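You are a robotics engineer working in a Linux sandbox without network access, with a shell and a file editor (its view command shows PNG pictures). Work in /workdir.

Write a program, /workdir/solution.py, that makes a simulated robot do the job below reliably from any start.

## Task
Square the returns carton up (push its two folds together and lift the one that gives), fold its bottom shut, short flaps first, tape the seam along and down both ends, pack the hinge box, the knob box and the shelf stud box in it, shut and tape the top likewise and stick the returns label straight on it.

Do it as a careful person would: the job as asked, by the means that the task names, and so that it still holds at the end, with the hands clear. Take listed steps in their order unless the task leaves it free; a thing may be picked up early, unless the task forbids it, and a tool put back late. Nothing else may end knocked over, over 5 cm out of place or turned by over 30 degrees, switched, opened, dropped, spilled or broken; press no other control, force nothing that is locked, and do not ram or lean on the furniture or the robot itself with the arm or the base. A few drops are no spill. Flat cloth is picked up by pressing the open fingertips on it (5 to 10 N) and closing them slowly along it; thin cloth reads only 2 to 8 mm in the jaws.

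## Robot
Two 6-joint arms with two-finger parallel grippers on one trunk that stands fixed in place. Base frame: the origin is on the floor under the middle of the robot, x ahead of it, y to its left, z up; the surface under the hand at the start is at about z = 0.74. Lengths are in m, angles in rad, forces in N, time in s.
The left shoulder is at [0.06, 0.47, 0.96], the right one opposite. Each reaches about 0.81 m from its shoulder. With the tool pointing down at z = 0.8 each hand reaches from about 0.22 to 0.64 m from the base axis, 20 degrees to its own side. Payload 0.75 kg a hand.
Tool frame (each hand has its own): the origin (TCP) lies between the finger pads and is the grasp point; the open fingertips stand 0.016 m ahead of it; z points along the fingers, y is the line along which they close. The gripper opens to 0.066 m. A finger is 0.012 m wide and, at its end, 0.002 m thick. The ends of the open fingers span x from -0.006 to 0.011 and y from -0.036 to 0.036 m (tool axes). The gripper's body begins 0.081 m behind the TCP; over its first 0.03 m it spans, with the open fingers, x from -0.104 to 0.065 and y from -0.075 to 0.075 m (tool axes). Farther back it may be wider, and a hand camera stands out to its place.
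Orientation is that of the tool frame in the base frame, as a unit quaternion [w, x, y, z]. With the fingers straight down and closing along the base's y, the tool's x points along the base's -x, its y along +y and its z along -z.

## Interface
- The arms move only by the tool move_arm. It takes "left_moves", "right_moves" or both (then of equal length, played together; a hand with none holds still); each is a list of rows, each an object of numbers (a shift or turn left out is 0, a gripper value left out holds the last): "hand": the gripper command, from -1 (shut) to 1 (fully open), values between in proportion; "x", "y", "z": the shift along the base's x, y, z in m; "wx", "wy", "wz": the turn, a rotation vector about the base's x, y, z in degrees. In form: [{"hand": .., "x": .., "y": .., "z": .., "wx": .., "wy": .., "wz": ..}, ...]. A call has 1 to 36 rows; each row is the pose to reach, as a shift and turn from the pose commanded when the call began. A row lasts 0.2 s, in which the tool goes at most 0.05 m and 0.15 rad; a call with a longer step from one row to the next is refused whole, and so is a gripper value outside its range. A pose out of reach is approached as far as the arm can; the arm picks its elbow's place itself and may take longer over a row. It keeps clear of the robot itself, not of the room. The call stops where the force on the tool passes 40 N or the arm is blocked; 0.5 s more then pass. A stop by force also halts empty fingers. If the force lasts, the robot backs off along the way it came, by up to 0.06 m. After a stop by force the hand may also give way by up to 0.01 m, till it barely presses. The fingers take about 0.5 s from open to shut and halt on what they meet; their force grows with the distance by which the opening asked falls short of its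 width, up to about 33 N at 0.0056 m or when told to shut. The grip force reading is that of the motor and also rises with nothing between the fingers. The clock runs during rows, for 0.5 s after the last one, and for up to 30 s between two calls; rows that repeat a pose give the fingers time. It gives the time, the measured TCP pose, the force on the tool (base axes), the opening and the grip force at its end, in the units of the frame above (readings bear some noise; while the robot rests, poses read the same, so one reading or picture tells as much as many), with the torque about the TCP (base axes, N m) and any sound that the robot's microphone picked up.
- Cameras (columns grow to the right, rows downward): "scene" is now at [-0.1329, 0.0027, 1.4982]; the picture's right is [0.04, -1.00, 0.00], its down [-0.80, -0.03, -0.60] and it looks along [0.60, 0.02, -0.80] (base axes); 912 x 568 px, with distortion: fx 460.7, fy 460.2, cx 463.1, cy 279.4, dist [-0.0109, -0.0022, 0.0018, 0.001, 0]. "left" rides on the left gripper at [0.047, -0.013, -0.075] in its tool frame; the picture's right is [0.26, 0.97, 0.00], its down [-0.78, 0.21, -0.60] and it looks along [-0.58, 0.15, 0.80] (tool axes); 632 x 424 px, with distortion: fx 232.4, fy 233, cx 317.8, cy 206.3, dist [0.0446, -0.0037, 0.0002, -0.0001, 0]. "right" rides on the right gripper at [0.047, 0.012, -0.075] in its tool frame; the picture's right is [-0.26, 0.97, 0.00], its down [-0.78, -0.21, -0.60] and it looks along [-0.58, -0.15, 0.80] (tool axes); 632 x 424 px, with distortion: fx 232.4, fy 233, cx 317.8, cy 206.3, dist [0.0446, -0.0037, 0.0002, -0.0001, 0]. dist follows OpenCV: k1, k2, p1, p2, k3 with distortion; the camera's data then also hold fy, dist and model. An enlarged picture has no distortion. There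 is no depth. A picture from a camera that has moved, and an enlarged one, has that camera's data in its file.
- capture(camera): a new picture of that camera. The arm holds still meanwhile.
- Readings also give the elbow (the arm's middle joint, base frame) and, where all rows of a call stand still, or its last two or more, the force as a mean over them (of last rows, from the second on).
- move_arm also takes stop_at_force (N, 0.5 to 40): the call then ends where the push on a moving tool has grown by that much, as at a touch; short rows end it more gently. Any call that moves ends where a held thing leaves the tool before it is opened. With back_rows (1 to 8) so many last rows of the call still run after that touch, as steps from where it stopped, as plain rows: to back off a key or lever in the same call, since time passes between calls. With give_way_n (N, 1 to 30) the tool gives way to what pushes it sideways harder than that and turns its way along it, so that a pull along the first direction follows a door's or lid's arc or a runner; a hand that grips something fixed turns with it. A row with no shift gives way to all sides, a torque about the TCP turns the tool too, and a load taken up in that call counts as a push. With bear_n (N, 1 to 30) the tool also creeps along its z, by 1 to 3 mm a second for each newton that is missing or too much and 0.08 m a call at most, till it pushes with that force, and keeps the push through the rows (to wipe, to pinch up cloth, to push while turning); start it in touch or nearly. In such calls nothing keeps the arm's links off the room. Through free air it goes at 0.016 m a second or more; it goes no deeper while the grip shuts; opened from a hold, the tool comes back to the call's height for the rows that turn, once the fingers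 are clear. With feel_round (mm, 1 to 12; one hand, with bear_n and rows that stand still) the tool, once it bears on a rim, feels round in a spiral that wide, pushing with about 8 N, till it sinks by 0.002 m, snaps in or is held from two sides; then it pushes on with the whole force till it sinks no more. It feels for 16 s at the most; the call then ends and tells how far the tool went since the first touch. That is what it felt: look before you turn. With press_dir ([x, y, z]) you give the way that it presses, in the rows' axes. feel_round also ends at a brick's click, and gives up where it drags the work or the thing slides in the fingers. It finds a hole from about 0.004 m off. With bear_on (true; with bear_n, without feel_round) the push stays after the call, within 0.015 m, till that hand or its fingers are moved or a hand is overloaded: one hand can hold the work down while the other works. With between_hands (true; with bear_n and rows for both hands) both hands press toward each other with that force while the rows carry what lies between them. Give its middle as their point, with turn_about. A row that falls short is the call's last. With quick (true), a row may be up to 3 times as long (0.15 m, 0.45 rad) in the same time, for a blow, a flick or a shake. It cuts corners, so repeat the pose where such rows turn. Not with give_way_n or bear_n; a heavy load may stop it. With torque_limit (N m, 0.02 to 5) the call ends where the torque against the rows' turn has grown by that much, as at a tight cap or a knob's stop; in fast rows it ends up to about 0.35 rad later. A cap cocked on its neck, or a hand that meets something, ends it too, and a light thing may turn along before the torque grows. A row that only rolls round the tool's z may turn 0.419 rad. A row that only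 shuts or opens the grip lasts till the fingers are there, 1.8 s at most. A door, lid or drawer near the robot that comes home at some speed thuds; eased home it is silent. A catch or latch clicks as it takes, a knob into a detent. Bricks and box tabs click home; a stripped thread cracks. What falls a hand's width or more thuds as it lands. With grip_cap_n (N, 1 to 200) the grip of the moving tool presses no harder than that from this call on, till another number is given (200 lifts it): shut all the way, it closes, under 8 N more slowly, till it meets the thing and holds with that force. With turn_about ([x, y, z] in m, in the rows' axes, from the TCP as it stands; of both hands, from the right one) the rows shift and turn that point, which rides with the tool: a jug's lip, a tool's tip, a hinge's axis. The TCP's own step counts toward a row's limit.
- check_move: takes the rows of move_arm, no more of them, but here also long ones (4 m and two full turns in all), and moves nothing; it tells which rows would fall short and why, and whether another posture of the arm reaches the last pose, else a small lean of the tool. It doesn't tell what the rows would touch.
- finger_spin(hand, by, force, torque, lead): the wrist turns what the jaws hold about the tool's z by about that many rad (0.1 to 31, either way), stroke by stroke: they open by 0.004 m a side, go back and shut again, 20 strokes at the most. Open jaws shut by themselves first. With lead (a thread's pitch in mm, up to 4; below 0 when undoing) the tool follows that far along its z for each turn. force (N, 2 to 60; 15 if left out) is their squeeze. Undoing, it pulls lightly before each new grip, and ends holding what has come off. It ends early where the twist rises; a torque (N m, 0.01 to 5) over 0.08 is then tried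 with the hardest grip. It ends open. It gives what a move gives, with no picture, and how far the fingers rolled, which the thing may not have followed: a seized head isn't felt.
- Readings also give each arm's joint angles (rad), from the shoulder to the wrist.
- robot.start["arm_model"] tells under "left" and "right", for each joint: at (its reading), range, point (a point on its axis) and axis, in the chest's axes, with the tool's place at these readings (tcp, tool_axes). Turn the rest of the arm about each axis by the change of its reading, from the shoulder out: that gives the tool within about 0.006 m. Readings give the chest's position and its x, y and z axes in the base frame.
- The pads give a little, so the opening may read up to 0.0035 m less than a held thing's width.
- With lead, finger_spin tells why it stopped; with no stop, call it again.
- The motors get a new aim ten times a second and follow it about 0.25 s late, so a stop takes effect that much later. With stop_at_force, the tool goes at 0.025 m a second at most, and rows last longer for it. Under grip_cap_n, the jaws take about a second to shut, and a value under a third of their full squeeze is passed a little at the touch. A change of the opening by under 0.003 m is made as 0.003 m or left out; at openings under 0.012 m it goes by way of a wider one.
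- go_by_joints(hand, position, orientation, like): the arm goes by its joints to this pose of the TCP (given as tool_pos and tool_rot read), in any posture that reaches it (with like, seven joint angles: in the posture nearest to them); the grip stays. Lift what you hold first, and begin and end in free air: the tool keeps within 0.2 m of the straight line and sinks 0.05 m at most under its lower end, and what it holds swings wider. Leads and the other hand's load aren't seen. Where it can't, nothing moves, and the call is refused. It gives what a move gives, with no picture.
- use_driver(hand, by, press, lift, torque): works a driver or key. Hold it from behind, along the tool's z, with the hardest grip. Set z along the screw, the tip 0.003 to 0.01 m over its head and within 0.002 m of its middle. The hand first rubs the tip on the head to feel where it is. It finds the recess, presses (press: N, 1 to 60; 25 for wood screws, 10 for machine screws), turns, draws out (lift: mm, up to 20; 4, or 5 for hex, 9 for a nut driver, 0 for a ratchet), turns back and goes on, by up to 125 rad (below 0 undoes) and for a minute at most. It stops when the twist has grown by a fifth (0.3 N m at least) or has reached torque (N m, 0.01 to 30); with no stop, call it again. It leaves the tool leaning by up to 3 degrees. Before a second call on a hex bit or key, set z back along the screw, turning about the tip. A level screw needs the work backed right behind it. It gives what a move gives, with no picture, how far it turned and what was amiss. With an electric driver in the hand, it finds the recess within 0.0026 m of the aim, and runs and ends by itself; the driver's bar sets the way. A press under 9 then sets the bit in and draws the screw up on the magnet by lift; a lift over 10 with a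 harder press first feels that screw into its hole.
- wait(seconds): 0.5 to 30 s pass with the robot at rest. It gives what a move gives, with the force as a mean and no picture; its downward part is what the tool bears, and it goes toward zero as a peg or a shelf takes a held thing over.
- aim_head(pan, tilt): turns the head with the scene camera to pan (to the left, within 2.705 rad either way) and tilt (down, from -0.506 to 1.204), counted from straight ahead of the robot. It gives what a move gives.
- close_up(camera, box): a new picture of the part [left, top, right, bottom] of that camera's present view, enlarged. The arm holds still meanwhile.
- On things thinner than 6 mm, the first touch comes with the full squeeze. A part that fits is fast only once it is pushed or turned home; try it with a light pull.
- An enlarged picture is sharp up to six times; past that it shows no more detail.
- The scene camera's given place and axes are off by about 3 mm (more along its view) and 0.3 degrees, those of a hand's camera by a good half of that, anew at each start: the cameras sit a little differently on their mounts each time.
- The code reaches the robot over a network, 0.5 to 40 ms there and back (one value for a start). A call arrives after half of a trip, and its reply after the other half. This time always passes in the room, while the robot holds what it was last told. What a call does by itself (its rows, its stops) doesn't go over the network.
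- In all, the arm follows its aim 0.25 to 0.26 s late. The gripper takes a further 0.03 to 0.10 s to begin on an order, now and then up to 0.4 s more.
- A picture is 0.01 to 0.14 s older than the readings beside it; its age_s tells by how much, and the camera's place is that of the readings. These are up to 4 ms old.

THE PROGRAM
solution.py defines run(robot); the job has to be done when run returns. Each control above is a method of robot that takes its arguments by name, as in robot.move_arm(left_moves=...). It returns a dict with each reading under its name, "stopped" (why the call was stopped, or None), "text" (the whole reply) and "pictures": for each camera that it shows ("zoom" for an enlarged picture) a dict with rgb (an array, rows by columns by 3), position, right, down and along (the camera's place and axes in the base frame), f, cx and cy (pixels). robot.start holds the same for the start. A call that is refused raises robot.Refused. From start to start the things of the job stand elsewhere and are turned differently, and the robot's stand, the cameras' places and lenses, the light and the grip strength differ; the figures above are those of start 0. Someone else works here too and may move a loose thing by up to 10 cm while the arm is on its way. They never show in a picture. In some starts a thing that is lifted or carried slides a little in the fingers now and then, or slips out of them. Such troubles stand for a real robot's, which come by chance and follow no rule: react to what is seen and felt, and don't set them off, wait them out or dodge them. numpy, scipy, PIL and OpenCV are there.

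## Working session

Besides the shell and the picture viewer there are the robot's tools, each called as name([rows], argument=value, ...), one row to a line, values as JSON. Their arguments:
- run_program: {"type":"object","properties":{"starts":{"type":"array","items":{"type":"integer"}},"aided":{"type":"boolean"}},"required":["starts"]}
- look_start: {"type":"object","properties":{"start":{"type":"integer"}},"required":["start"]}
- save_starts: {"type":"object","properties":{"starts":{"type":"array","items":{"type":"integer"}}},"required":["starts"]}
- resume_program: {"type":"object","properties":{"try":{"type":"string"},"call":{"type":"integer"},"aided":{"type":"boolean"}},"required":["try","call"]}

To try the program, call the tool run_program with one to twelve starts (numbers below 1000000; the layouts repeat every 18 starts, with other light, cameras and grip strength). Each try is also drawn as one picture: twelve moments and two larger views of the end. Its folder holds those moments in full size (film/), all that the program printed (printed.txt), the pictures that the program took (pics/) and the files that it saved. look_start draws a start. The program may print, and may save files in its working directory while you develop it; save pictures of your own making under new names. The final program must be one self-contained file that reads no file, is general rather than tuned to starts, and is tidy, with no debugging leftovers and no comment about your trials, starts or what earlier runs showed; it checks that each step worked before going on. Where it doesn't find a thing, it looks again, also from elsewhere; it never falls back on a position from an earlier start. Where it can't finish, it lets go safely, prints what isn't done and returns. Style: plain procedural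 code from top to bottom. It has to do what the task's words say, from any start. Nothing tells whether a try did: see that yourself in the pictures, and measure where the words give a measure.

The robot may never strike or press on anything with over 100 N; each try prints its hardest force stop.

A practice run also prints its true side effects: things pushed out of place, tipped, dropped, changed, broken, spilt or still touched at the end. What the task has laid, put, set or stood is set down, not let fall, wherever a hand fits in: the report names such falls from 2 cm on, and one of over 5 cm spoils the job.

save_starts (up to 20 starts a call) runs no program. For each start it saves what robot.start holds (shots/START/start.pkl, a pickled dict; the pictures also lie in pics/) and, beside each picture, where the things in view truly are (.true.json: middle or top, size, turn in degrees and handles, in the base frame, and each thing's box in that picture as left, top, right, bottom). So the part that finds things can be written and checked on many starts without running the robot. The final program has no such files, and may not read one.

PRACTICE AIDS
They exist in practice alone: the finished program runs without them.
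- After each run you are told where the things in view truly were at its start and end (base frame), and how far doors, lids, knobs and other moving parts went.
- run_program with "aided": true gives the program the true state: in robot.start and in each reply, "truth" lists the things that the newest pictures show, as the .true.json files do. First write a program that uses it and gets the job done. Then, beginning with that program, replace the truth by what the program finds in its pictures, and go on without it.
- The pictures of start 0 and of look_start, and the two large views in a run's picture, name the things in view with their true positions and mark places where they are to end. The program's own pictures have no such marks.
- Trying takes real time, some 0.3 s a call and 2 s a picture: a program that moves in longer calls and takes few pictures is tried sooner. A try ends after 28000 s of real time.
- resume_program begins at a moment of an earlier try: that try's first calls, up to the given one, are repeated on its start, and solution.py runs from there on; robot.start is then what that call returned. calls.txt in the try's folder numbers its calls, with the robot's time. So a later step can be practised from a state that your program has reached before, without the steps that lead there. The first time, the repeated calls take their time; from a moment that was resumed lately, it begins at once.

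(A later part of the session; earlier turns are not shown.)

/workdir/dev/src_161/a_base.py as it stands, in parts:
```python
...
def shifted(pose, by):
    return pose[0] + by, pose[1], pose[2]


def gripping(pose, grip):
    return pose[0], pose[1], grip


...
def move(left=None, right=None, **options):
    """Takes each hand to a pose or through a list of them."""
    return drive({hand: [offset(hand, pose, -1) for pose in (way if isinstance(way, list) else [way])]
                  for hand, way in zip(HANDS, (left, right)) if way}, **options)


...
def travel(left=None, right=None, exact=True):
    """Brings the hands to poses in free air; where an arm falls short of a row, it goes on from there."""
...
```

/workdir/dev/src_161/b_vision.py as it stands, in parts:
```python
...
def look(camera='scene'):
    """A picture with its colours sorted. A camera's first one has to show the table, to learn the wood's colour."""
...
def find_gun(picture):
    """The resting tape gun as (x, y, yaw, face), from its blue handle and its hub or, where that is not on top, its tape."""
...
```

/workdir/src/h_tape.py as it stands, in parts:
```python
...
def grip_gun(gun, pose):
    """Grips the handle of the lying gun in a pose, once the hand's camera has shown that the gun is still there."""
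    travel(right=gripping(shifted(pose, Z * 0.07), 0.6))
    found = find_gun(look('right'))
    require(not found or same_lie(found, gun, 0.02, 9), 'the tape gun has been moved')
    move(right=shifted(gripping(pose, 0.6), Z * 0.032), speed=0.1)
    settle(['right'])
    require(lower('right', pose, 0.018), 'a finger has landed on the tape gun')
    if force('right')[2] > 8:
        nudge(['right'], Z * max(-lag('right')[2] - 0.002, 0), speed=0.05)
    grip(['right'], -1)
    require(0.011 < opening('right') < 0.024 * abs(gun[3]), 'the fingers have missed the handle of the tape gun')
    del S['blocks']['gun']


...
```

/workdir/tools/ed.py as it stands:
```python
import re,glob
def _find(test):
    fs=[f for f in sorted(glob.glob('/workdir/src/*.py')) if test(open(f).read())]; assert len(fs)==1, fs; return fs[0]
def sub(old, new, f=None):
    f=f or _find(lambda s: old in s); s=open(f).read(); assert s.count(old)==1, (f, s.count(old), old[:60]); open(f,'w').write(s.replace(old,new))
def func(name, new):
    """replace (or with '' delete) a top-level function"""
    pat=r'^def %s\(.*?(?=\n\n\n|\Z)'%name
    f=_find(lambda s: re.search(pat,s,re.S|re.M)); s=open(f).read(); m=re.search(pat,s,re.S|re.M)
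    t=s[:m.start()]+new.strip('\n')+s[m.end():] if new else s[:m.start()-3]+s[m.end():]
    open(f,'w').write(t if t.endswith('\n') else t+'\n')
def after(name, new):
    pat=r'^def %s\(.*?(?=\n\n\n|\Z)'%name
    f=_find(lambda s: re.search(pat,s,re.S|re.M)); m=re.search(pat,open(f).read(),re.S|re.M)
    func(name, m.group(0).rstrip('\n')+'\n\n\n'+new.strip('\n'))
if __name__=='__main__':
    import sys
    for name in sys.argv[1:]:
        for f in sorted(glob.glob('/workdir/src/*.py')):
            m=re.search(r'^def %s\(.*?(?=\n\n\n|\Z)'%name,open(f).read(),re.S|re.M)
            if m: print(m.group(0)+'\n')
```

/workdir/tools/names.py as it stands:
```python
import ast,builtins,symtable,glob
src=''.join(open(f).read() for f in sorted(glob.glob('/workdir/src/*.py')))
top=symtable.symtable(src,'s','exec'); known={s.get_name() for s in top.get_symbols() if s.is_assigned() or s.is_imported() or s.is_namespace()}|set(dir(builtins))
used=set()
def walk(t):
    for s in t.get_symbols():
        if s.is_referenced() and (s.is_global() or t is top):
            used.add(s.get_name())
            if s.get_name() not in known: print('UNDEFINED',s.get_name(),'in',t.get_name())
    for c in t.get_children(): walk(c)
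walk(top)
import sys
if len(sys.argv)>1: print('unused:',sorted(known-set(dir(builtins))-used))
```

```bash
cd /workdir && cat src/b_vision.py
```

```text
# -------------------------------------------------------------- the things

BOXES = {'hinge box': ('green', 0.1, 0.052, 0.038), 'knob box': ('yellow', 0.08, 0.045, 0.038),
         'shelf stud box': ('red', 0.065, 0.042, 0.028)}
# Where each goes in the carton, along its seam and over its floor, so that the short flaps can swing past them.
PACKING = (('shelf stud box', -0.052, 0.004), ('hinge box', 0.014, 0), ('knob box', 0.003, 0.036))
NEAT_GRASPS = ((0, 16, 0), (180, 16, 0))
MARGINS = (0.008, 0.0, -0.008, -0.016)
LABEL_LONG, LABEL_WIDE, LABEL_HEIGHT = 0.114, 0.076, TABLE + 0.075

# The carton: half its outer length and width, its flaps, and the height of its middle either way up.
HALF_LONG, HALF_WIDE, FLAP = 0.1135, 0.0785, 0.075
BOTTOM_UP, UPRIGHT = TABLE + 0.126, TABLE + 0.052
SEAM_SPOTS = np.linspace(-0.099, 0.099, 10)

# The tape gun in its own axes: toward the nose, toward the top of the roll, along the roll's axle.
ROLLER, ROLL, GUN_GRIP = vec(0.1415, -0.0505, 0), vec(0.036, 0.0085, 0), vec(-0.054, -0.0175, 0)
GUN_END, GUN_HALF, GUN_SAG = vec(-0.13, -0.0175, 0), 0.029, 0.015
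GUN_AS_TAKEN = vec(-0.054, 0.0175, -0.013), np.diag([-1.0, 1, -1])
ROLLING_TWIST, WALL_TWIST, WALL_TILT = 0.44, 0.95, 76
NOSE = ROLLER + vec(0, -0.01, -GUN_HALF)
# How it can rest: hub up, hub down, or on either edge. For each, its roll, the rise of its nose and its middle's height.
GUN_RESTS = {1: (0, 0, GUN_HALF), -1: (180, 0, GUN_HALF), 2: (90, 7, 0.045), -2: (-90, 22, 0.049)}
# Where the right arm has most freedom to put a fallen gun right.
GUN_YARD = vec(0.47, -0.5, 0)


def cuboid(centre, R, size):
    return centre + (vec(*np.ndindex(2, 2, 2)) - 0.5) * size @ R.T


def drum(centre, radius, length):
    return np.array([centre + heading(a) * radius + Z * length * s for a in range(0, 360, 24) for s in (-0.5, 0.5)])


def gun_parts():
    roll = drum(ROLL, 0.054, 0.05)
    return {'roll': roll, 'roller': drum(ROLLER, 0.012, 2 * GUN_HALF), 'tape': np.vstack([roll, drum(ROLLER, 0.012, 0.05)]),
            'hub': drum(ROLL + Z * 0.025, 0.037, 0), 'handle': cuboid(vec(-0.0915, -0.0175, 0), np.eye(3), vec(0.123, 0.018, 0.034))}


def panels(middle, u, e, t, flaps, far_flaps):
    """Walls and flaps of the carton: its long walls run along u, its short ones along e and its tube along t.

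    The flaps at the end that t points to, and those at the other, are bent inward by these angles,
    in the order: long at -e, long at +e, short at -u, short at +u.
    """
    walls = [(-e * HALF_WIDE, u * HALF_LONG), (e * HALF_WIDE, u * HALF_LONG),
             (-u * HALF_LONG, e * HALF_WIDE), (u * HALF_LONG, e * HALF_WIDE)]
    parts = []
    for i, (out, along) in enumerate(walls):
        inward = unit(along * (out @ along) / (along @ along) - out)
        parts.append([middle + out + along * a + t * b for a in (-1, 1) for b in (-0.05, 0.05)])
        for end, angle in ((t, flaps[i]), (-t, far_flaps[i])):
            reach = (end * cos(angle) + inward * sin(angle)) * FLAP
            parts.append([middle + out + end * 0.05 + along * a + reach * b for a in (-0.97, 0.97) for b in (0, 1)])
    return np.array(parts)


def lying_panels(x, y, yaw, skew):
    """The carton on its front wall, with (x, y) under its middle."""
    u = heading(yaw)
    e = u * cos(skew) + Z * sin(skew)
    return panels(vec(x, y, TABLE + 0.004 + 0.075 * e[2]), u, e, heading(yaw + 90), [0] * 4, [0] * 4)


def standing_panels(z, x, y, yaw, skew, *flaps):
    return panels(vec(x, y, z), heading(yaw), heading(yaw + skew), Z, flaps, [0 if z == BOTTOM_UP else 90] * 4)


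# ------------------------------------------------------------------ seeing

def project(picture, points):
    d = np.asarray(points) - picture['position']
    depth = np.maximum(d @ picture['along'], 0.01)
    x, y = d @ picture['right'] / depth, d @ picture['down'] / depth
    if 'dist' in picture:
        r2 = np.minimum(x * x + y * y, 4)
        bulge = 1 + picture['dist'][0] * r2 + picture['dist'][1] * r2 * r2
        x, y = x * bulge, y * bulge
    return np.stack([picture['cx'] + picture['f'] * x, picture['cy'] + picture['f'] * y], -1)


def on_level(picture, pixel, z):
    """Where a pixel's ray meets the height z, lens distortion aside."""
    ray = (picture['along'] + picture['right'] * (pixel[0] - picture['cx']) / picture['f']
           + picture['down'] * (pixel[1] - picture['cy']) / picture['f'])
    return picture['position'] + ray * (z - picture['position'][2]) / min(ray[2], -0.01)


def sample(picture, layer, points):
    where = project(picture, points).astype(np.float32)
    return cv2.remap(layer.astype(np.float32), where[..., 0], where[..., 1], cv2.INTER_LINEAR)


def log_colour(picture):
    return np.log(cv2.GaussianBlur(picture['rgb'].astype(np.float32), (0, 0), 0.9) + 4)


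def wood_colour(picture, points):
    """The middling colour of the brighter half of these points of the table."""
    seen = sample(picture, log_colour(picture), points).reshape(-1, 3)
    seen = seen[(seen[:, 0] > seen[:, 2]) & (seen.min(1) > 2)]
    if len(seen) < 50:
        raise RuntimeError('the table is not in view')
    return np.median(seen[seen.mean(1) >= np.median(seen.mean(1))], axis=0)


def sort_colours(picture, wood):
    """Adds masks of the colours, judged against the table's wood so that the light does not matter."""
    r, g, b = np.moveaxis(log_colour(picture) - wood, -1, 0)
    red, yellow = r - g, g - b
    picture.update(
        green=(red < -0.3) & (yellow > -0.2), yellow=(yellow > 0.35) & (yellow - 2.6 * red > 0.1),
        red=(red > 0.36) & (yellow < 0.3), blue=(red < -0.3) & (yellow < -0.42),
        orange=(red > 0.17) & (yellow > 0.27) & (yellow - 2.6 * red < 0.1),
        card=(red > 0.05) & (red < 0.42) & (yellow > -0.03), wood=(np.abs(red) <= 0.05) & (np.abs(yellow) < 0.11),
        white=(yellow < -0.11) & (red > -0.3) & (g > -0.25), dark=(yellow < -0.1) & (red > -0.3) & (g < -0.55),
        redness=red + 0.04 * np.clip(g + 0.5, 0, 0.3))
    return picture


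def view_axes(picture):
    return np.column_stack([picture[key] for key in ('right', 'down', 'along')])


def shifted_view(picture, position, R):
    return dict(picture, position=position, right=R[:, 0], down=R[:, 1], along=R[:, 2])


def true_view(picture, camera):
    """The picture with its camera where that truly is."""
    position, R = vec(*picture['position']), view_axes(picture)
    if camera == 'scene':
        return shifted_view(picture, position + R @ S['eye offsets'][:3], R @ Rotation.from_rotvec(S['eye offsets'][3:]).as_matrix())
    (read, as_if, _), (at, has, _) = as_read(camera), measured(camera)
    return shifted_view(picture, at + has @ as_if.T @ (position - read), has @ as_if.T @ R)


def look(camera='scene'):
    """A picture with its colours sorted. A camera's first one has to show the table, to learn the wood's colour."""
    S[camera + ' view'] = picture = true_view(call('capture', camera=camera)['pictures'][camera], camera)
    if camera + ' wood' not in S:
        middle, half = (vec(0.47, -0.11, 0), (0.13, 0.49)) if camera == 'scene' else (measured(camera)[0], (0.15, 0.15))
        grid = np.stack(np.meshgrid(*[np.arange(-h, h, 0.005) for h in half], 0), -1)[:, :, 0]
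        S[camera + ' wood'] = wood_colour(picture, at_height(middle, TABLE) + grid)
    return sort_colours(picture, S[camera + ' wood'])


def look_close(point, size):
    """An enlarged view from the head of a region that is about size high."""
    view = S['scene view']
    height, width = view['rgb'].shape[:2]
    half = min(view['f'] * size / 2 / ((point - view['position']) @ view['along']), height / 2 - 1)
    half = vec(half * width / height, half)
    centre = np.clip(project(view, point), half, vec(width, height) - half)
    reply = call('close_up', camera='scene', box=np.r_[centre - half, centre + half].astype(int).tolist())
    picture = true_view(reply['pictures']['zoom'], 'scene')
    picture.update(rgb=cv2.resize(picture['rgb'], None, fx=0.5, fy=0.5, interpolation=cv2.INTER_AREA),
                   f=picture['f'] / 2, cx=picture['cx'] / 2 - 0.25, cy=picture['cy'] / 2 - 0.25)
    return sort_colours(picture, S['scene wood'])


def morph(mask, operation, size):
    return cv2.morphologyEx(mask.astype(np.uint8), operation, np.ones((size, size), np.uint8)) > 0


def patches(mask, most=4):
    """The largest connected parts of a mask."""
    count, labels, stats, _ = cv2.connectedComponentsWithStats(mask.astype(np.uint8))
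    return [labels == i + 1 for i in np.argsort(-stats[1:, cv2.CC_STAT_AREA])[:most]
            if stats[i + 1, cv2.CC_STAT_AREA] >= 30]


def hull(mask):
    outline = cv2.convexHull(cv2.findNonZero(mask.astype(np.uint8)))
    return cv2.fillConvexPoly(np.zeros(mask.shape, np.uint8), outline, 1) > 0


def middle_of(mask):
    return np.argwhere(mask).mean(0)[::-1]


def find_fingertip(picture, pose, side):
    """The pixel at which an open finger's dark tip shows, near where the pose puts it; None if it doesn't stand out."""
    p, R = pose[0], pose[1] * vec(1, side, 1)
    pixel, mm = project(picture, p + R @ FINGERTIP), picture['f'] / ((p - picture['position']) @ picture['along']) / 1000
    dark = np.clip((S['scene wood'][0] - log_colour(picture)[..., 0] - 0.5) / 0.55, 0, 1).astype(np.float32)
    finger, size, slack = draw(picture, [p + FINGER_END @ R.T]) > 0, int(12 * mm), int(25 * mm)
    column, row = pixel.astype(int)
    if not (0 <= row < dark.shape[0] and 0 <= column < dark.shape[1]):
        return None
    near = np.linalg.norm(np.indices(dark.shape).T - (row, column), axis=-1).T < 11 * mm
    inside, around = finger & near, morph(finger, cv2.MORPH_DILATE, int(5 * mm) | 1) & ~finger & near
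    cut = lambda layer, half: np.pad(layer.astype(np.float32), half)[row:row + 2 * half, column:column + 2 * half]
    contrast = cv2.matchTemplate(cut(dark, size + slack), cut(inside / inside.sum() - around / around.sum(), size), cv2.TM_CCORR)
    _, best, _, place = cv2.minMaxLoc(contrast)
    return pixel + place - slack if best > 0.62 else None


def draw(picture, parts):
    """The silhouette of convex parts, each given by its corners."""
    canvas = np.zeros(picture['rgb'].shape[:2], np.uint8)
    for corners in (project(picture, parts) * 16).astype(np.int32):
        cv2.fillConvexPoly(canvas, cv2.convexHull(corners), 1, cv2.LINE_8, 4)
    return canvas


def fit(picture, layers, guesses, steps, stiffness=0.0):
    """Fits shapes to masks. A layer is (mask, pixels that tell nothing, parts as a function of the values).

    Gives the best values and how well shapes and masks then overlap, from 0 to 1. A value that strays by its
    step from the first guess costs its stiffness, as a share of the masks' area.
    """
    weights = [np.where(mask, 1, np.where(hidden, 0, -1)).astype(np.float32) for mask, hidden, _ in layers]
    area = max(sum(mask.sum() for mask, _, _ in layers), 1)
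    steps, first = vec(*steps), vec(*guesses[0])

    def cost(values):
        cover = 0
        for weight, (_, _, parts) in zip(weights, layers):
            canvas = draw(picture, parts(*values))
            x, y, w, h = cv2.boundingRect(canvas)
            cover += np.sum(weight[y:y + h, x:x + w] * canvas[y:y + h, x:x + w])
        return np.sum(stiffness * ((values - first) / steps) ** 2) - cover / area

    values = min((vec(*guess) for guess in guesses), key=cost)
    for scale in (1, -0.5, 0.25):
        simplex = np.vstack([values, values + np.diag(steps * scale)])
        values = minimize(cost, values, method='Nelder-Mead',
                          options=dict(initial_simplex=simplex, maxfev=40 * len(values), fatol=2e-4, xatol=1e3)).x
    drawn = [draw(picture, parts(*values)) > 0 for _, _, parts in layers]
    both = sum((shape & mask).sum() for shape, (mask, _, _) in zip(drawn, layers))
    either = sum((np.where(hidden, False, shape) | mask).sum() for shape, (mask, hidden, _) in zip(drawn, layers))
    return values, both / max(either, 1)


def on_table(point):
    return S['near edge'] - 0.04 < point[0] < 0.9 and -0.95 < point[1] < S['left edge'] + 0.02


def find_cuboid(picture, candidates, hidden, size, z, least=0.7):
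    """Middle and yaw of the level cuboid that fits one of the masks; None if none fits."""
    parts = lambda x, y, yaw: [cuboid(vec(x, y, z), turn(Z, yaw), size)]
    for mask in map(hull, candidates):
        x, y, _ = on_level(picture, middle_of(mask), z)
        if on_table((x, y)) and 0.45 < mask.sum() / max(draw(picture, parts(x, y, 45)).sum(), 1) < 1.6:
            values, match = fit(picture, [(mask, hidden, parts)],
                                [(x, y, yaw) for yaw in range(-90, 90, 12)], (0.005, 0.005, 8))
            if match > least:
                return vec(values[0], values[1], z), wrap(values[2], 180)


def box_masks(picture, name):
    """Patches of a box's colour, joined across the white panels on it."""
    gap = int(picture['f'] * 0.012 / (picture['position'][2] - TABLE)) | 1
    return patches(morph(picture[BOXES[name][0]], cv2.MORPH_CLOSE, gap), 8)


def find_box(picture, name):
    size = vec(*BOXES[name][1:])
    return find_cuboid(picture, box_masks(picture, name), picture['dark'], size, TABLE + size[2] / 2)


def box_inside(picture, name, O, yaw):
    """How much of a box's top shows inside the open carton."""
    grid = np.stack(np.meshgrid(np.arange(-0.11, 0.11, 0.002), np.arange(-0.075, 0.075, 0.002), 0), -1)[:, :, 0]
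    colour, length, width, _ = BOXES[name]
    return sample(picture, picture[colour], O + grid @ turn(Z, yaw).T).sum() * 0.002 ** 2 / (length * width)


def label_masks(picture):
    """White patches that dark surrounds."""
    around = morph(picture['dark'], cv2.MORPH_DILATE, 7)
    return [mask for mask in patches(morph(picture['white'], cv2.MORPH_OPEN, 4), 16)
            if np.mean(around[morph(hull(mask), cv2.MORPH_GRADIENT, 3)]) > 0.6]


def find_label(picture, least=0.7):
    """The label on its feeder: its middle, and the heading from its free end to the other."""
    return find_cuboid(picture, label_masks(picture), False, vec(LABEL_LONG, LABEL_WIDE, 0), LABEL_HEIGHT, least)


def paper_near(picture, spot, size):
    """The white patches that lie mostly within a level square around a spot."""
    near = draw(picture, [cuboid(spot, np.eye(3), vec(size, size, 0))]) > 0
    return [mask for mask in patches(morph(picture['white'], cv2.MORPH_OPEN, 3), 8) if near[mask].mean() > 0.6]


def find_held_label(picture, pose, top):
    """The near end and the axes, in the tool's frame, of the label that droops from the fingers in front of the carton's top."""
    p, R, _ = pose

    def strip(aside, out, askew, droop):
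        A = R @ turn(Y, askew)
        steps = [turn(A[:, 0], droop * share) @ A[:, 2] * LABEL_LONG / 6 for share in (0, 0.45, 0.75, 0.92, 1, 1)]
        line = p + A @ (aside, 0, out) + np.cumsum([0 * Z] + steps, axis=0)
        return np.array([[point + A[:, 0] * side * LABEL_WIDE for point in line[i:i + 2] for side in (-0.5, 0.5)] for i in range(6)])

    hand = morph(morph(picture['dark'], cv2.MORPH_OPEN, 11), cv2.MORPH_DILATE, 3)
    paper, brown = morph(picture['white'] & top, cv2.MORPH_OPEN, 3), picture['card'] | picture['wood'] | picture['orange']
    if paper.sum() > 0.15 * draw(picture, strip(0, 0, 0, 16)).sum():
        (aside, out, askew, _), _ = fit(picture, [(hull(paper) & ~brown & ~hand, hand | ~top & ~brown, strip)],
                                        [(0, 0.003, askew, 16) for askew in (0, 12, -12)], (0.005, 0.005, 6, 5), vec(1, 1, 1, 10) * 0.001)
        return turn(Y, askew) @ (aside, 0, out), turn(Y, askew)


def find_laid_label(picture, spot):
    """Middle and heading of the label that lies on the carton around a spot."""
    paper = paper_near(picture, spot, 0.16)
    return find_cuboid(picture, paper and [np.any(paper, axis=0)] + paper, picture['dark'], vec(LABEL_LONG, LABEL_WIDE, 0), spot[2])


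def lying_gun(x, y, yaw, face):
    """Middle and axes of the gun as it rests on the table."""
    roll, rise, height = GUN_RESTS[face]
    return vec(x, y, TABLE + height), turn(Z, yaw) @ turn(Y, -rise) @ turn(X, roll)


def find_gun(picture):
    """The resting tape gun as (x, y, yaw, face), from its blue handle and its hub or, where that is not on top, its tape."""
    parts, spots = gun_parts(), {}
    carton = draw(picture, S.get('carton panels', np.zeros((0, 4, 3)))) > 0
    for colour, other in (('blue', False), ('orange', carton | draw(picture, S['drawings']))):
        found = [(mask, on_level(picture, middle_of(mask), TABLE + 0.04))
                 for mask in patches(morph(picture[colour] > other, cv2.MORPH_OPEN, 3), 8)]
        spots[colour] = [(mask, spot) for mask, spot in found if on_table(spot + X * 0.05)][:4]
    for _, near in spots['orange'][:2]:
        group = [mask for mask, spot in spots['orange'][:4] if np.linalg.norm(spot - near) < 0.19]
        spots['orange'] += [(np.any(group, axis=0), near)] * (len(group) > 1)

    def placed(part, face):
        middle, R = lying_gun(0, 0, 0, face)
        return lambda x, y, yaw: [(middle + parts[part] @ R.T) @ turn(Z, yaw).T + (x, y, 0)]

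    for faces, colour, head, hidden, least in (([1], 'blue', 'hub', False, 0.7), ([-1, 2, -2], 'orange', 'tape', ~picture['wood'], 0.72)):
        best = least, None
        for face, (mask, front), (handle, back) in ((f, a, b) for f in faces for a in spots[colour] for b in spots['blue']):
            aside = (lying_gun(0, 0, 0, face)[1] @ GUN_END)[1]
            guesses = [(*(back + heading(yaw) * 0.091 - heading(yaw + 90) * aside)[:2], yaw)
                       for yaw in bearing(front - back) + vec(0, -11, 11, -25, 25, -40, 40)]
            if 0.07 < np.linalg.norm(front - back) < 0.2 and hull(mask).sum() > 0.25 * draw(picture, placed(head, face)(*guesses[0])).sum():
                values, match = fit(picture, [(hull(mask), hidden, placed(head, face)),
                                              (hull(handle), picture['dark'] | carton, placed('handle', face))],
                                    guesses, (0.005, 0.005, 3))
                best = max(best, (match, (*values, face)), key=lambda found: found[0])
        if best[1]:
            return best[1]


def tape_in_view(eye):
    """The faces of the gun's tape that show from a place in its frame; the gun's plate covers one side of the roll."""
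    front, back = ([ROLL + heading(bearing(eye) + a) * 0.054 for a in np.linspace(-90, last, 7)] for last in (90, -270))
    side = Z * 0.025
    edges = list(zip(front, front[1:])) + [(ROLL, ROLLER), (ROLLER, ROLLER + heading(bearing(eye) + 90) * 0.012)]
    faces = [(a - side, a + side, b - side, b + side) for a, b in edges]
    return np.array(faces + [vec(*front[i:i + 2], *back[i:i + 2]) + side for i in range(6) if eye[2] > 0])


def find_hanging_gun(picture, middle, R, ignored):
    """Where the roller of the gun in the hand is, and the gun's axes as it has swung; None if it is not there."""
    def pose(slip, aside, swing, tilt):
        swung = R @ turn(Y, swing) @ turn(Z, tilt)
        return middle + R @ (GUN_GRIP + X * slip + Z * aside) - swung @ GUN_GRIP, swung

    placed = lambda parts: lambda *values: pose(*values)[0] + parts @ pose(*values)[1].T
    eye, plate = (picture['position'] - middle) @ R, cuboid(vec(0.05, -0.01, -0.033), np.eye(3), vec(0.2, 0.14, 0.022))
    hidden, layers = picture['dark'] | picture['blue'] | ignored, []
    if eye[2] < 0:
        hidden |= picture['card'] | (draw(picture, placed(plate[None])(0, 0, 0, 0)) > 0)
    for colour, parts in (('blue', gun_parts()['handle'][None]), ('orange', tape_in_view(eye))):
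        near = morph(draw(picture, np.vstack([placed(parts)(0, 0, swing, 0) for swing in (-12, 0, 12)])), cv2.MORPH_DILATE, 15)
        found = [mask for mask in patches(morph(picture[colour] & ~ignored, cv2.MORPH_OPEN, 3), 8) if near[mask].mean() > 0.3]
        if not found:
            return None
        layers.append((np.any(found, axis=0), hidden, placed(parts)))
    values, match = fit(picture, layers, [(0, 0, swing, 0) for swing in (0, -20, -10, 10, 20)], (0.01, 0.005, 4, 3),
                        vec(0.005, 0, 0, 0.004))
    middle, swung = pose(*values)
    return (middle + swung @ ROLLER, R @ turn(Y, values[2])) if match > 0.5 else None


def find_tape(picture, O, yaw):
    """The places along the seam that are seen to be bare, and whether tape runs down the near wall."""
    u, n = heading(yaw), heading(yaw + 90)

    def bare(point, run):
        points = np.array([[point + run * a + n * b for a in (-0.004, 0, 0.004)] for b in np.linspace(-0.018, 0.018, 10)])
        tape, card = (sample(picture, mask, points).sum() for mask in (picture['orange'], picture['card'] & ~picture['orange']))
        return card > max(tape, 4)

    gaps = [along for along in SEAM_SPOTS if bare(lid(O) + u * along, u)]
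    return gaps, not any(bare(lid(O) - u * HALF_LONG - Z * down, Z) for down in (0.016, 0.037))


def find_table(picture):
    """The table's near and left edges, the leaflet on it as blocks, and the leaflet's brown drawings as shapes."""
    xs, ys = np.arange(0.2, 1.1, 0.005), np.arange(-0.95, 0.8, 0.005)
    grid = np.stack(np.meshgrid(xs, ys, TABLE, indexing='ij'), -1)[:, :, 0]
    wood = patches(morph(sample(picture, picture['wood'] | picture['card'], grid) > 0.5, cv2.MORPH_OPEN, 5), 1)
    if not wood:
        return None
    rows, columns = wood[0].any(1), wood[0].any(0)
    near = np.median(xs[wood[0].argmax(0)][columns])
    left = np.median(ys[::-1][wood[0][:, ::-1].argmax(1)][rows])
    paper = (sample(picture, picture['white'], grid) > 0.5) & morph(hull(wood[0]), cv2.MORPH_ERODE, 5)
    blocks, drawings = [], np.zeros((0, 4, 3))
    for sheet in patches(morph(paper, cv2.MORPH_CLOSE, 3), 1):
        sheet = hull(sheet)
        across = np.flatnonzero(sheet.any(0))
        if len(across) > 50:
            inner = across[len(across) // 4:-len(across) // 4]
            slope, x0 = np.polyfit(ys[inner], xs[sheet.argmax(0)[inner]], 1)
            foot = ys[across][xs[sheet.argmax(0)[across]] < x0 + slope * ys[across] + 0.03]
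            yaw = -np.degrees(np.arctan(slope))
            middle = vec(x0 + slope * foot.mean(), foot.mean(), 0)
            blocks = [block(middle + heading(yaw) * (0.1 + back), yaw, 0.2, np.ptp(foot) + 0.02, TABLE + top)
                      for back, top in ((0, 0.06), (0.02, 0.13), (0.045, 0.2), (0.07, 0.27))]
            drawings = (grid[sheet & (sample(picture, picture['card'], grid) > 0.5)][:, None]
                        + 0.006 * vec((1, 1, 0), (1, -1, 0), (-1, 1, 0), (-1, -1, 0)))
    return near, left, blocks, drawings


def find_carton(picture, parts, guess, steps, stiffness=0.0):
    """Fits the carton to the card in view; the first values are x, y and yaw. A yaw far off the guess has to fit better.

    Shaded wood may be as red as glaring card, so shades between the two tell nothing; nor does tape.
    """
    red = picture['redness']
    card = picture['card'] & (red > 0.08) & ~morph(red > 0.215, cv2.MORPH_DILATE, 3) & (draw(picture, S['drawings']) == 0)
    near = morph(draw(picture, parts(*guess)), cv2.MORPH_DILATE, 9)
    card = [mask for i, mask in enumerate(patches(morph(card, cv2.MORPH_OPEN, 3), 6)) if i == 0 or near[mask].mean() > 0.7]
    if not card:
        return vec(*guess), 0
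    card = np.any(card, axis=0)
    shift = on_level(picture, middle_of(card), 0.83) - on_level(picture, middle_of(near), 0.83) if near.any() else 0 * X
    layers = [(card, ~((picture['wood'] | picture['card']) & (red < 0.048) | picture['white'] & ~hull(card)), parts)]
    turned = lambda yaws: [(guess[0] + shift[0] * k, guess[1] + shift[1] * k, guess[2] + yaw, *guess[3:])
                           for yaw in yaws for k in (0.5, 1)]
    found = fit(picture, layers, [guess] + turned((0, -15, 15)), steps, stiffness)
    if found[1] < 0.94:
        other = fit(picture, layers, turned((-30, 30, -45, 45, -60, 60, -75, 75, 90)), steps, stiffness)
        return other if other[1] > found[1] + 0.02 else found
    return found
```

```bash
cd /workdir && python3 -c "
import cv2,numpy as np
a=cv2.imread('runs/163_start60/pics/709_zoom.png');b=cv2.imread('runs/163_start60/pics/713_right.png')
a=cv2.resize(a,(680,424));cv2.imwrite('m.png',np.hstack([a,b]))"
```

```text
(no output)
```

View /workdir/m.png

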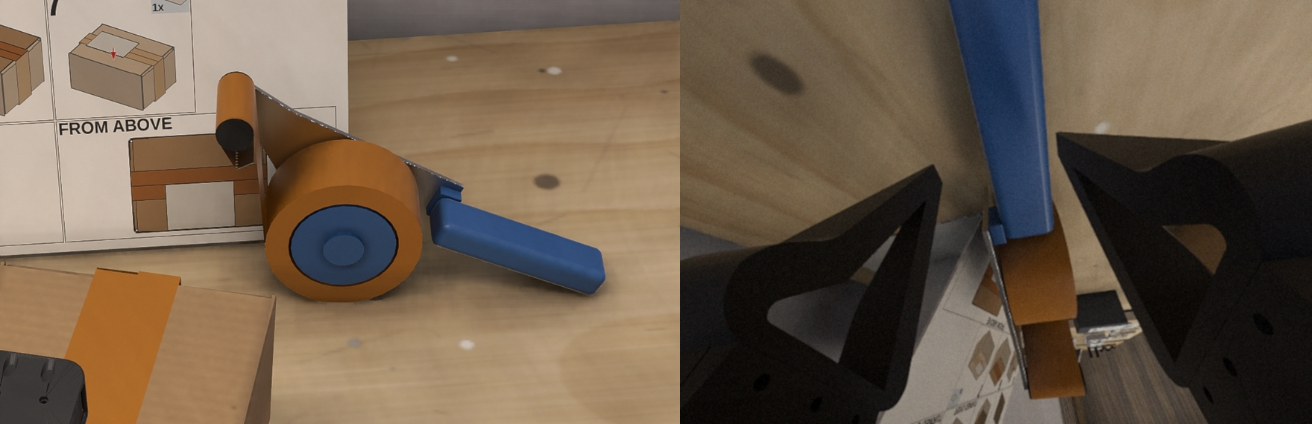

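```bash
cd /workdir && PYTHONPATH=tools python3 - <<'P'
from ed import *
sub("""    travel(right=gripping(shifted(pose, Z * 0.07), 0.6))
    found = find_gun(look('right'))""","""    opened = gripping(pose, 0.6 if abs(gun[3]) == 1 else 1)
    travel(right=shifted(opened, Z * 0.07))
    found = find_gun(look('right'))""")
sub("move(right=shifted(gripping(pose, 0.6), Z * 0.032), speed=0.1)","move(right=shifted(opened, Z * 0.032), speed=0.1)")
P
./b.sh -r 157_start60 534 'V["keep"]=1; V["n"]=634; S["reading"]=S["robot"].start; S["busy"]={h:None for h in HANDS}; S["load"]["right"]=(); call("wait",seconds=0.5); take_stock(HANDS,True)
persist(lambda: (take_gun(), put_gun_back()), hands=["right"]); print("The gun is back")'
```

```text
built
```

resume_program(try="157_start60", call=634, aided=true)

```text
start 60: the program ran to its end; ended at 840 s after 68 calls; force stops 0; side effects: none; picture: runs/164_start60/film.png
truly, at the start (base frame, m): returns carton middle [0.424, -0.061, 0.742], turned -84.0 degrees; hinge box middle [0.448, 0.281, 0.759], turned -33.0 degrees; returns carton inside top [0.38, -0.066, 0.818], turned -84.0 degrees; knob box middle [0.37, 0.113, 0.759], turned 163.0 degrees; shelf stud box middle [0.526, 0.162, 0.754], turned 54.0 degrees; returns label middle [0.557, 0.31, 0.815], turned -95.0 degrees; returns carton front bottom flap middle [0.336, -0.071, 0.742], turned to 0.0 degrees (shut 90.0, open 0.0); returns carton left bottom flap middle [0.336, -0.036, 0.748], turned to 0.0 degrees (shut 90.0, open 0.0); returns carton back bottom flap middle [0.352, -0.22, 0.751], turned to 0.0 degrees (shut 90.0, open 0.0); returns carton left wall middle [0.42, -0.026, 0.748], turned to 2.0 degrees (shut 90.0, open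 0.0); returns carton back wall middle [0.441, -0.21, 0.751], turned to 178.0 degrees (shut 90.0, open 0.0); returns carton left top flap middle [0.504, -0.017, 0.748], turned to 0.0 degrees (shut 90.0, open 0.0); returns carton front top flap middle [0.512, -0.051, 0.742], turned to 0.0 degrees (shut 90.0, open 0.0); label feeder middle [0.583, 0.308, 0.777], turned -95.0 degrees; returns carton back top flap middle [0.529, -0.2, 0.751], turned to 0.0 degrees (shut 90.0, open 0.0); blue tape gun middle [0.436, -0.401, 0.769], turned 14.0 degrees
truly, at the end (base frame, m): returns carton middle [0.403, 0.067, 0.866], turned 163.0 degrees; hinge box middle [0.448, 0.281, 0.759], turned -33.0 degrees; returns carton inside top [0.38, -0.006, 0.911], turned 163.0 degrees; knob box middle [0.379, 0.535, 0.759], turned 61.0 degrees; shelf stud box middle [0.523, 0.538, 0.754], turned -149.0 degrees; returns label middle [0.557, 0.31, 0.815], turned -95.0 degrees; returns carton right wall middle [0.275, 0.026, 0.866], turned to 91.2 degrees (shut 90.0, open 0.0); returns carton right bottom flap middle [0.312, 0.016, 0.912], turned to 91.7 degrees (shut 90.0, open 0.0); returns carton right top flap middle [0.274, 0.027, 0.782], turned to -1.1 degrees (shut 90.0, open 0.0); returns carton front bottom flap middle [0.392, 0.03, 0.917], turned to 90.0 degrees (shut 90.0, open 0.0); returns carton back bottom flap middle [0.372, -0.044, 0.917], turned to 90.2 degrees (shut 90.0, open 0.0); returns carton back wall middle [0.36, -0.081, 0.866], turned to 88.8 degrees (shut 90.0, open 0.0); returns carton back top flap middle [0.361, -0.08, 0.778], turned to 0.6 degrees (shut 90.0, open 0.0); blue tape gun middle [0.438, -0.403, 0.769], turned 14.0 degrees; label feeder middle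 [0.583, 0.308, 0.777], turned -95.0 degrees
truly, parts that move: returns carton front bottom flap turns from 90 (shut) to 0 (open) degrees: 0 at the start, 0 to 90.1 on the way, 90 at the end; returns carton left bottom flap turns from 90 (shut) to 0 (open) degrees: 0 at the start, 0 to 92 on the way, 92 at the end; returns carton back bottom flap turns from 90 (shut) to 0 (open) degrees: 0 at the start, 0 to 90.2 on the way, 90.2 at the end; returns carton left wall turns from 90 (shut) to 0 (open) degrees: 2 at the start, 2 to 91.2 on the way, 91.2 at the end; returns carton back wall turns from 90 (shut) to 0 (open) degrees: 178 at the start, 88.8 to 178 on the way, 88.8 at the end; returns carton left top flap turns from 90 (shut) to 0 (open) degrees: 0 at the start, 0 to 1.3 on the way, 1.3 at the end; returns carton front top flap turns from 90 (shut) to 0 (open) degrees: 0 at the start, 0 to 0.3 on the way, 0.3 at the end; returns carton back top flap turns from 90 (shut) to 0 (open) degrees: 0 at the start, 0 to 0.6 on the way, 0.6 at the end
   REPLAY DIFFERS [-0.057  0.042 -0.05  -0.161 -0.237  0.081  0.091]
   MOVED #653 blue tape gun [-20. -40.   0.] -17 hand 0.37
The gun is back
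```

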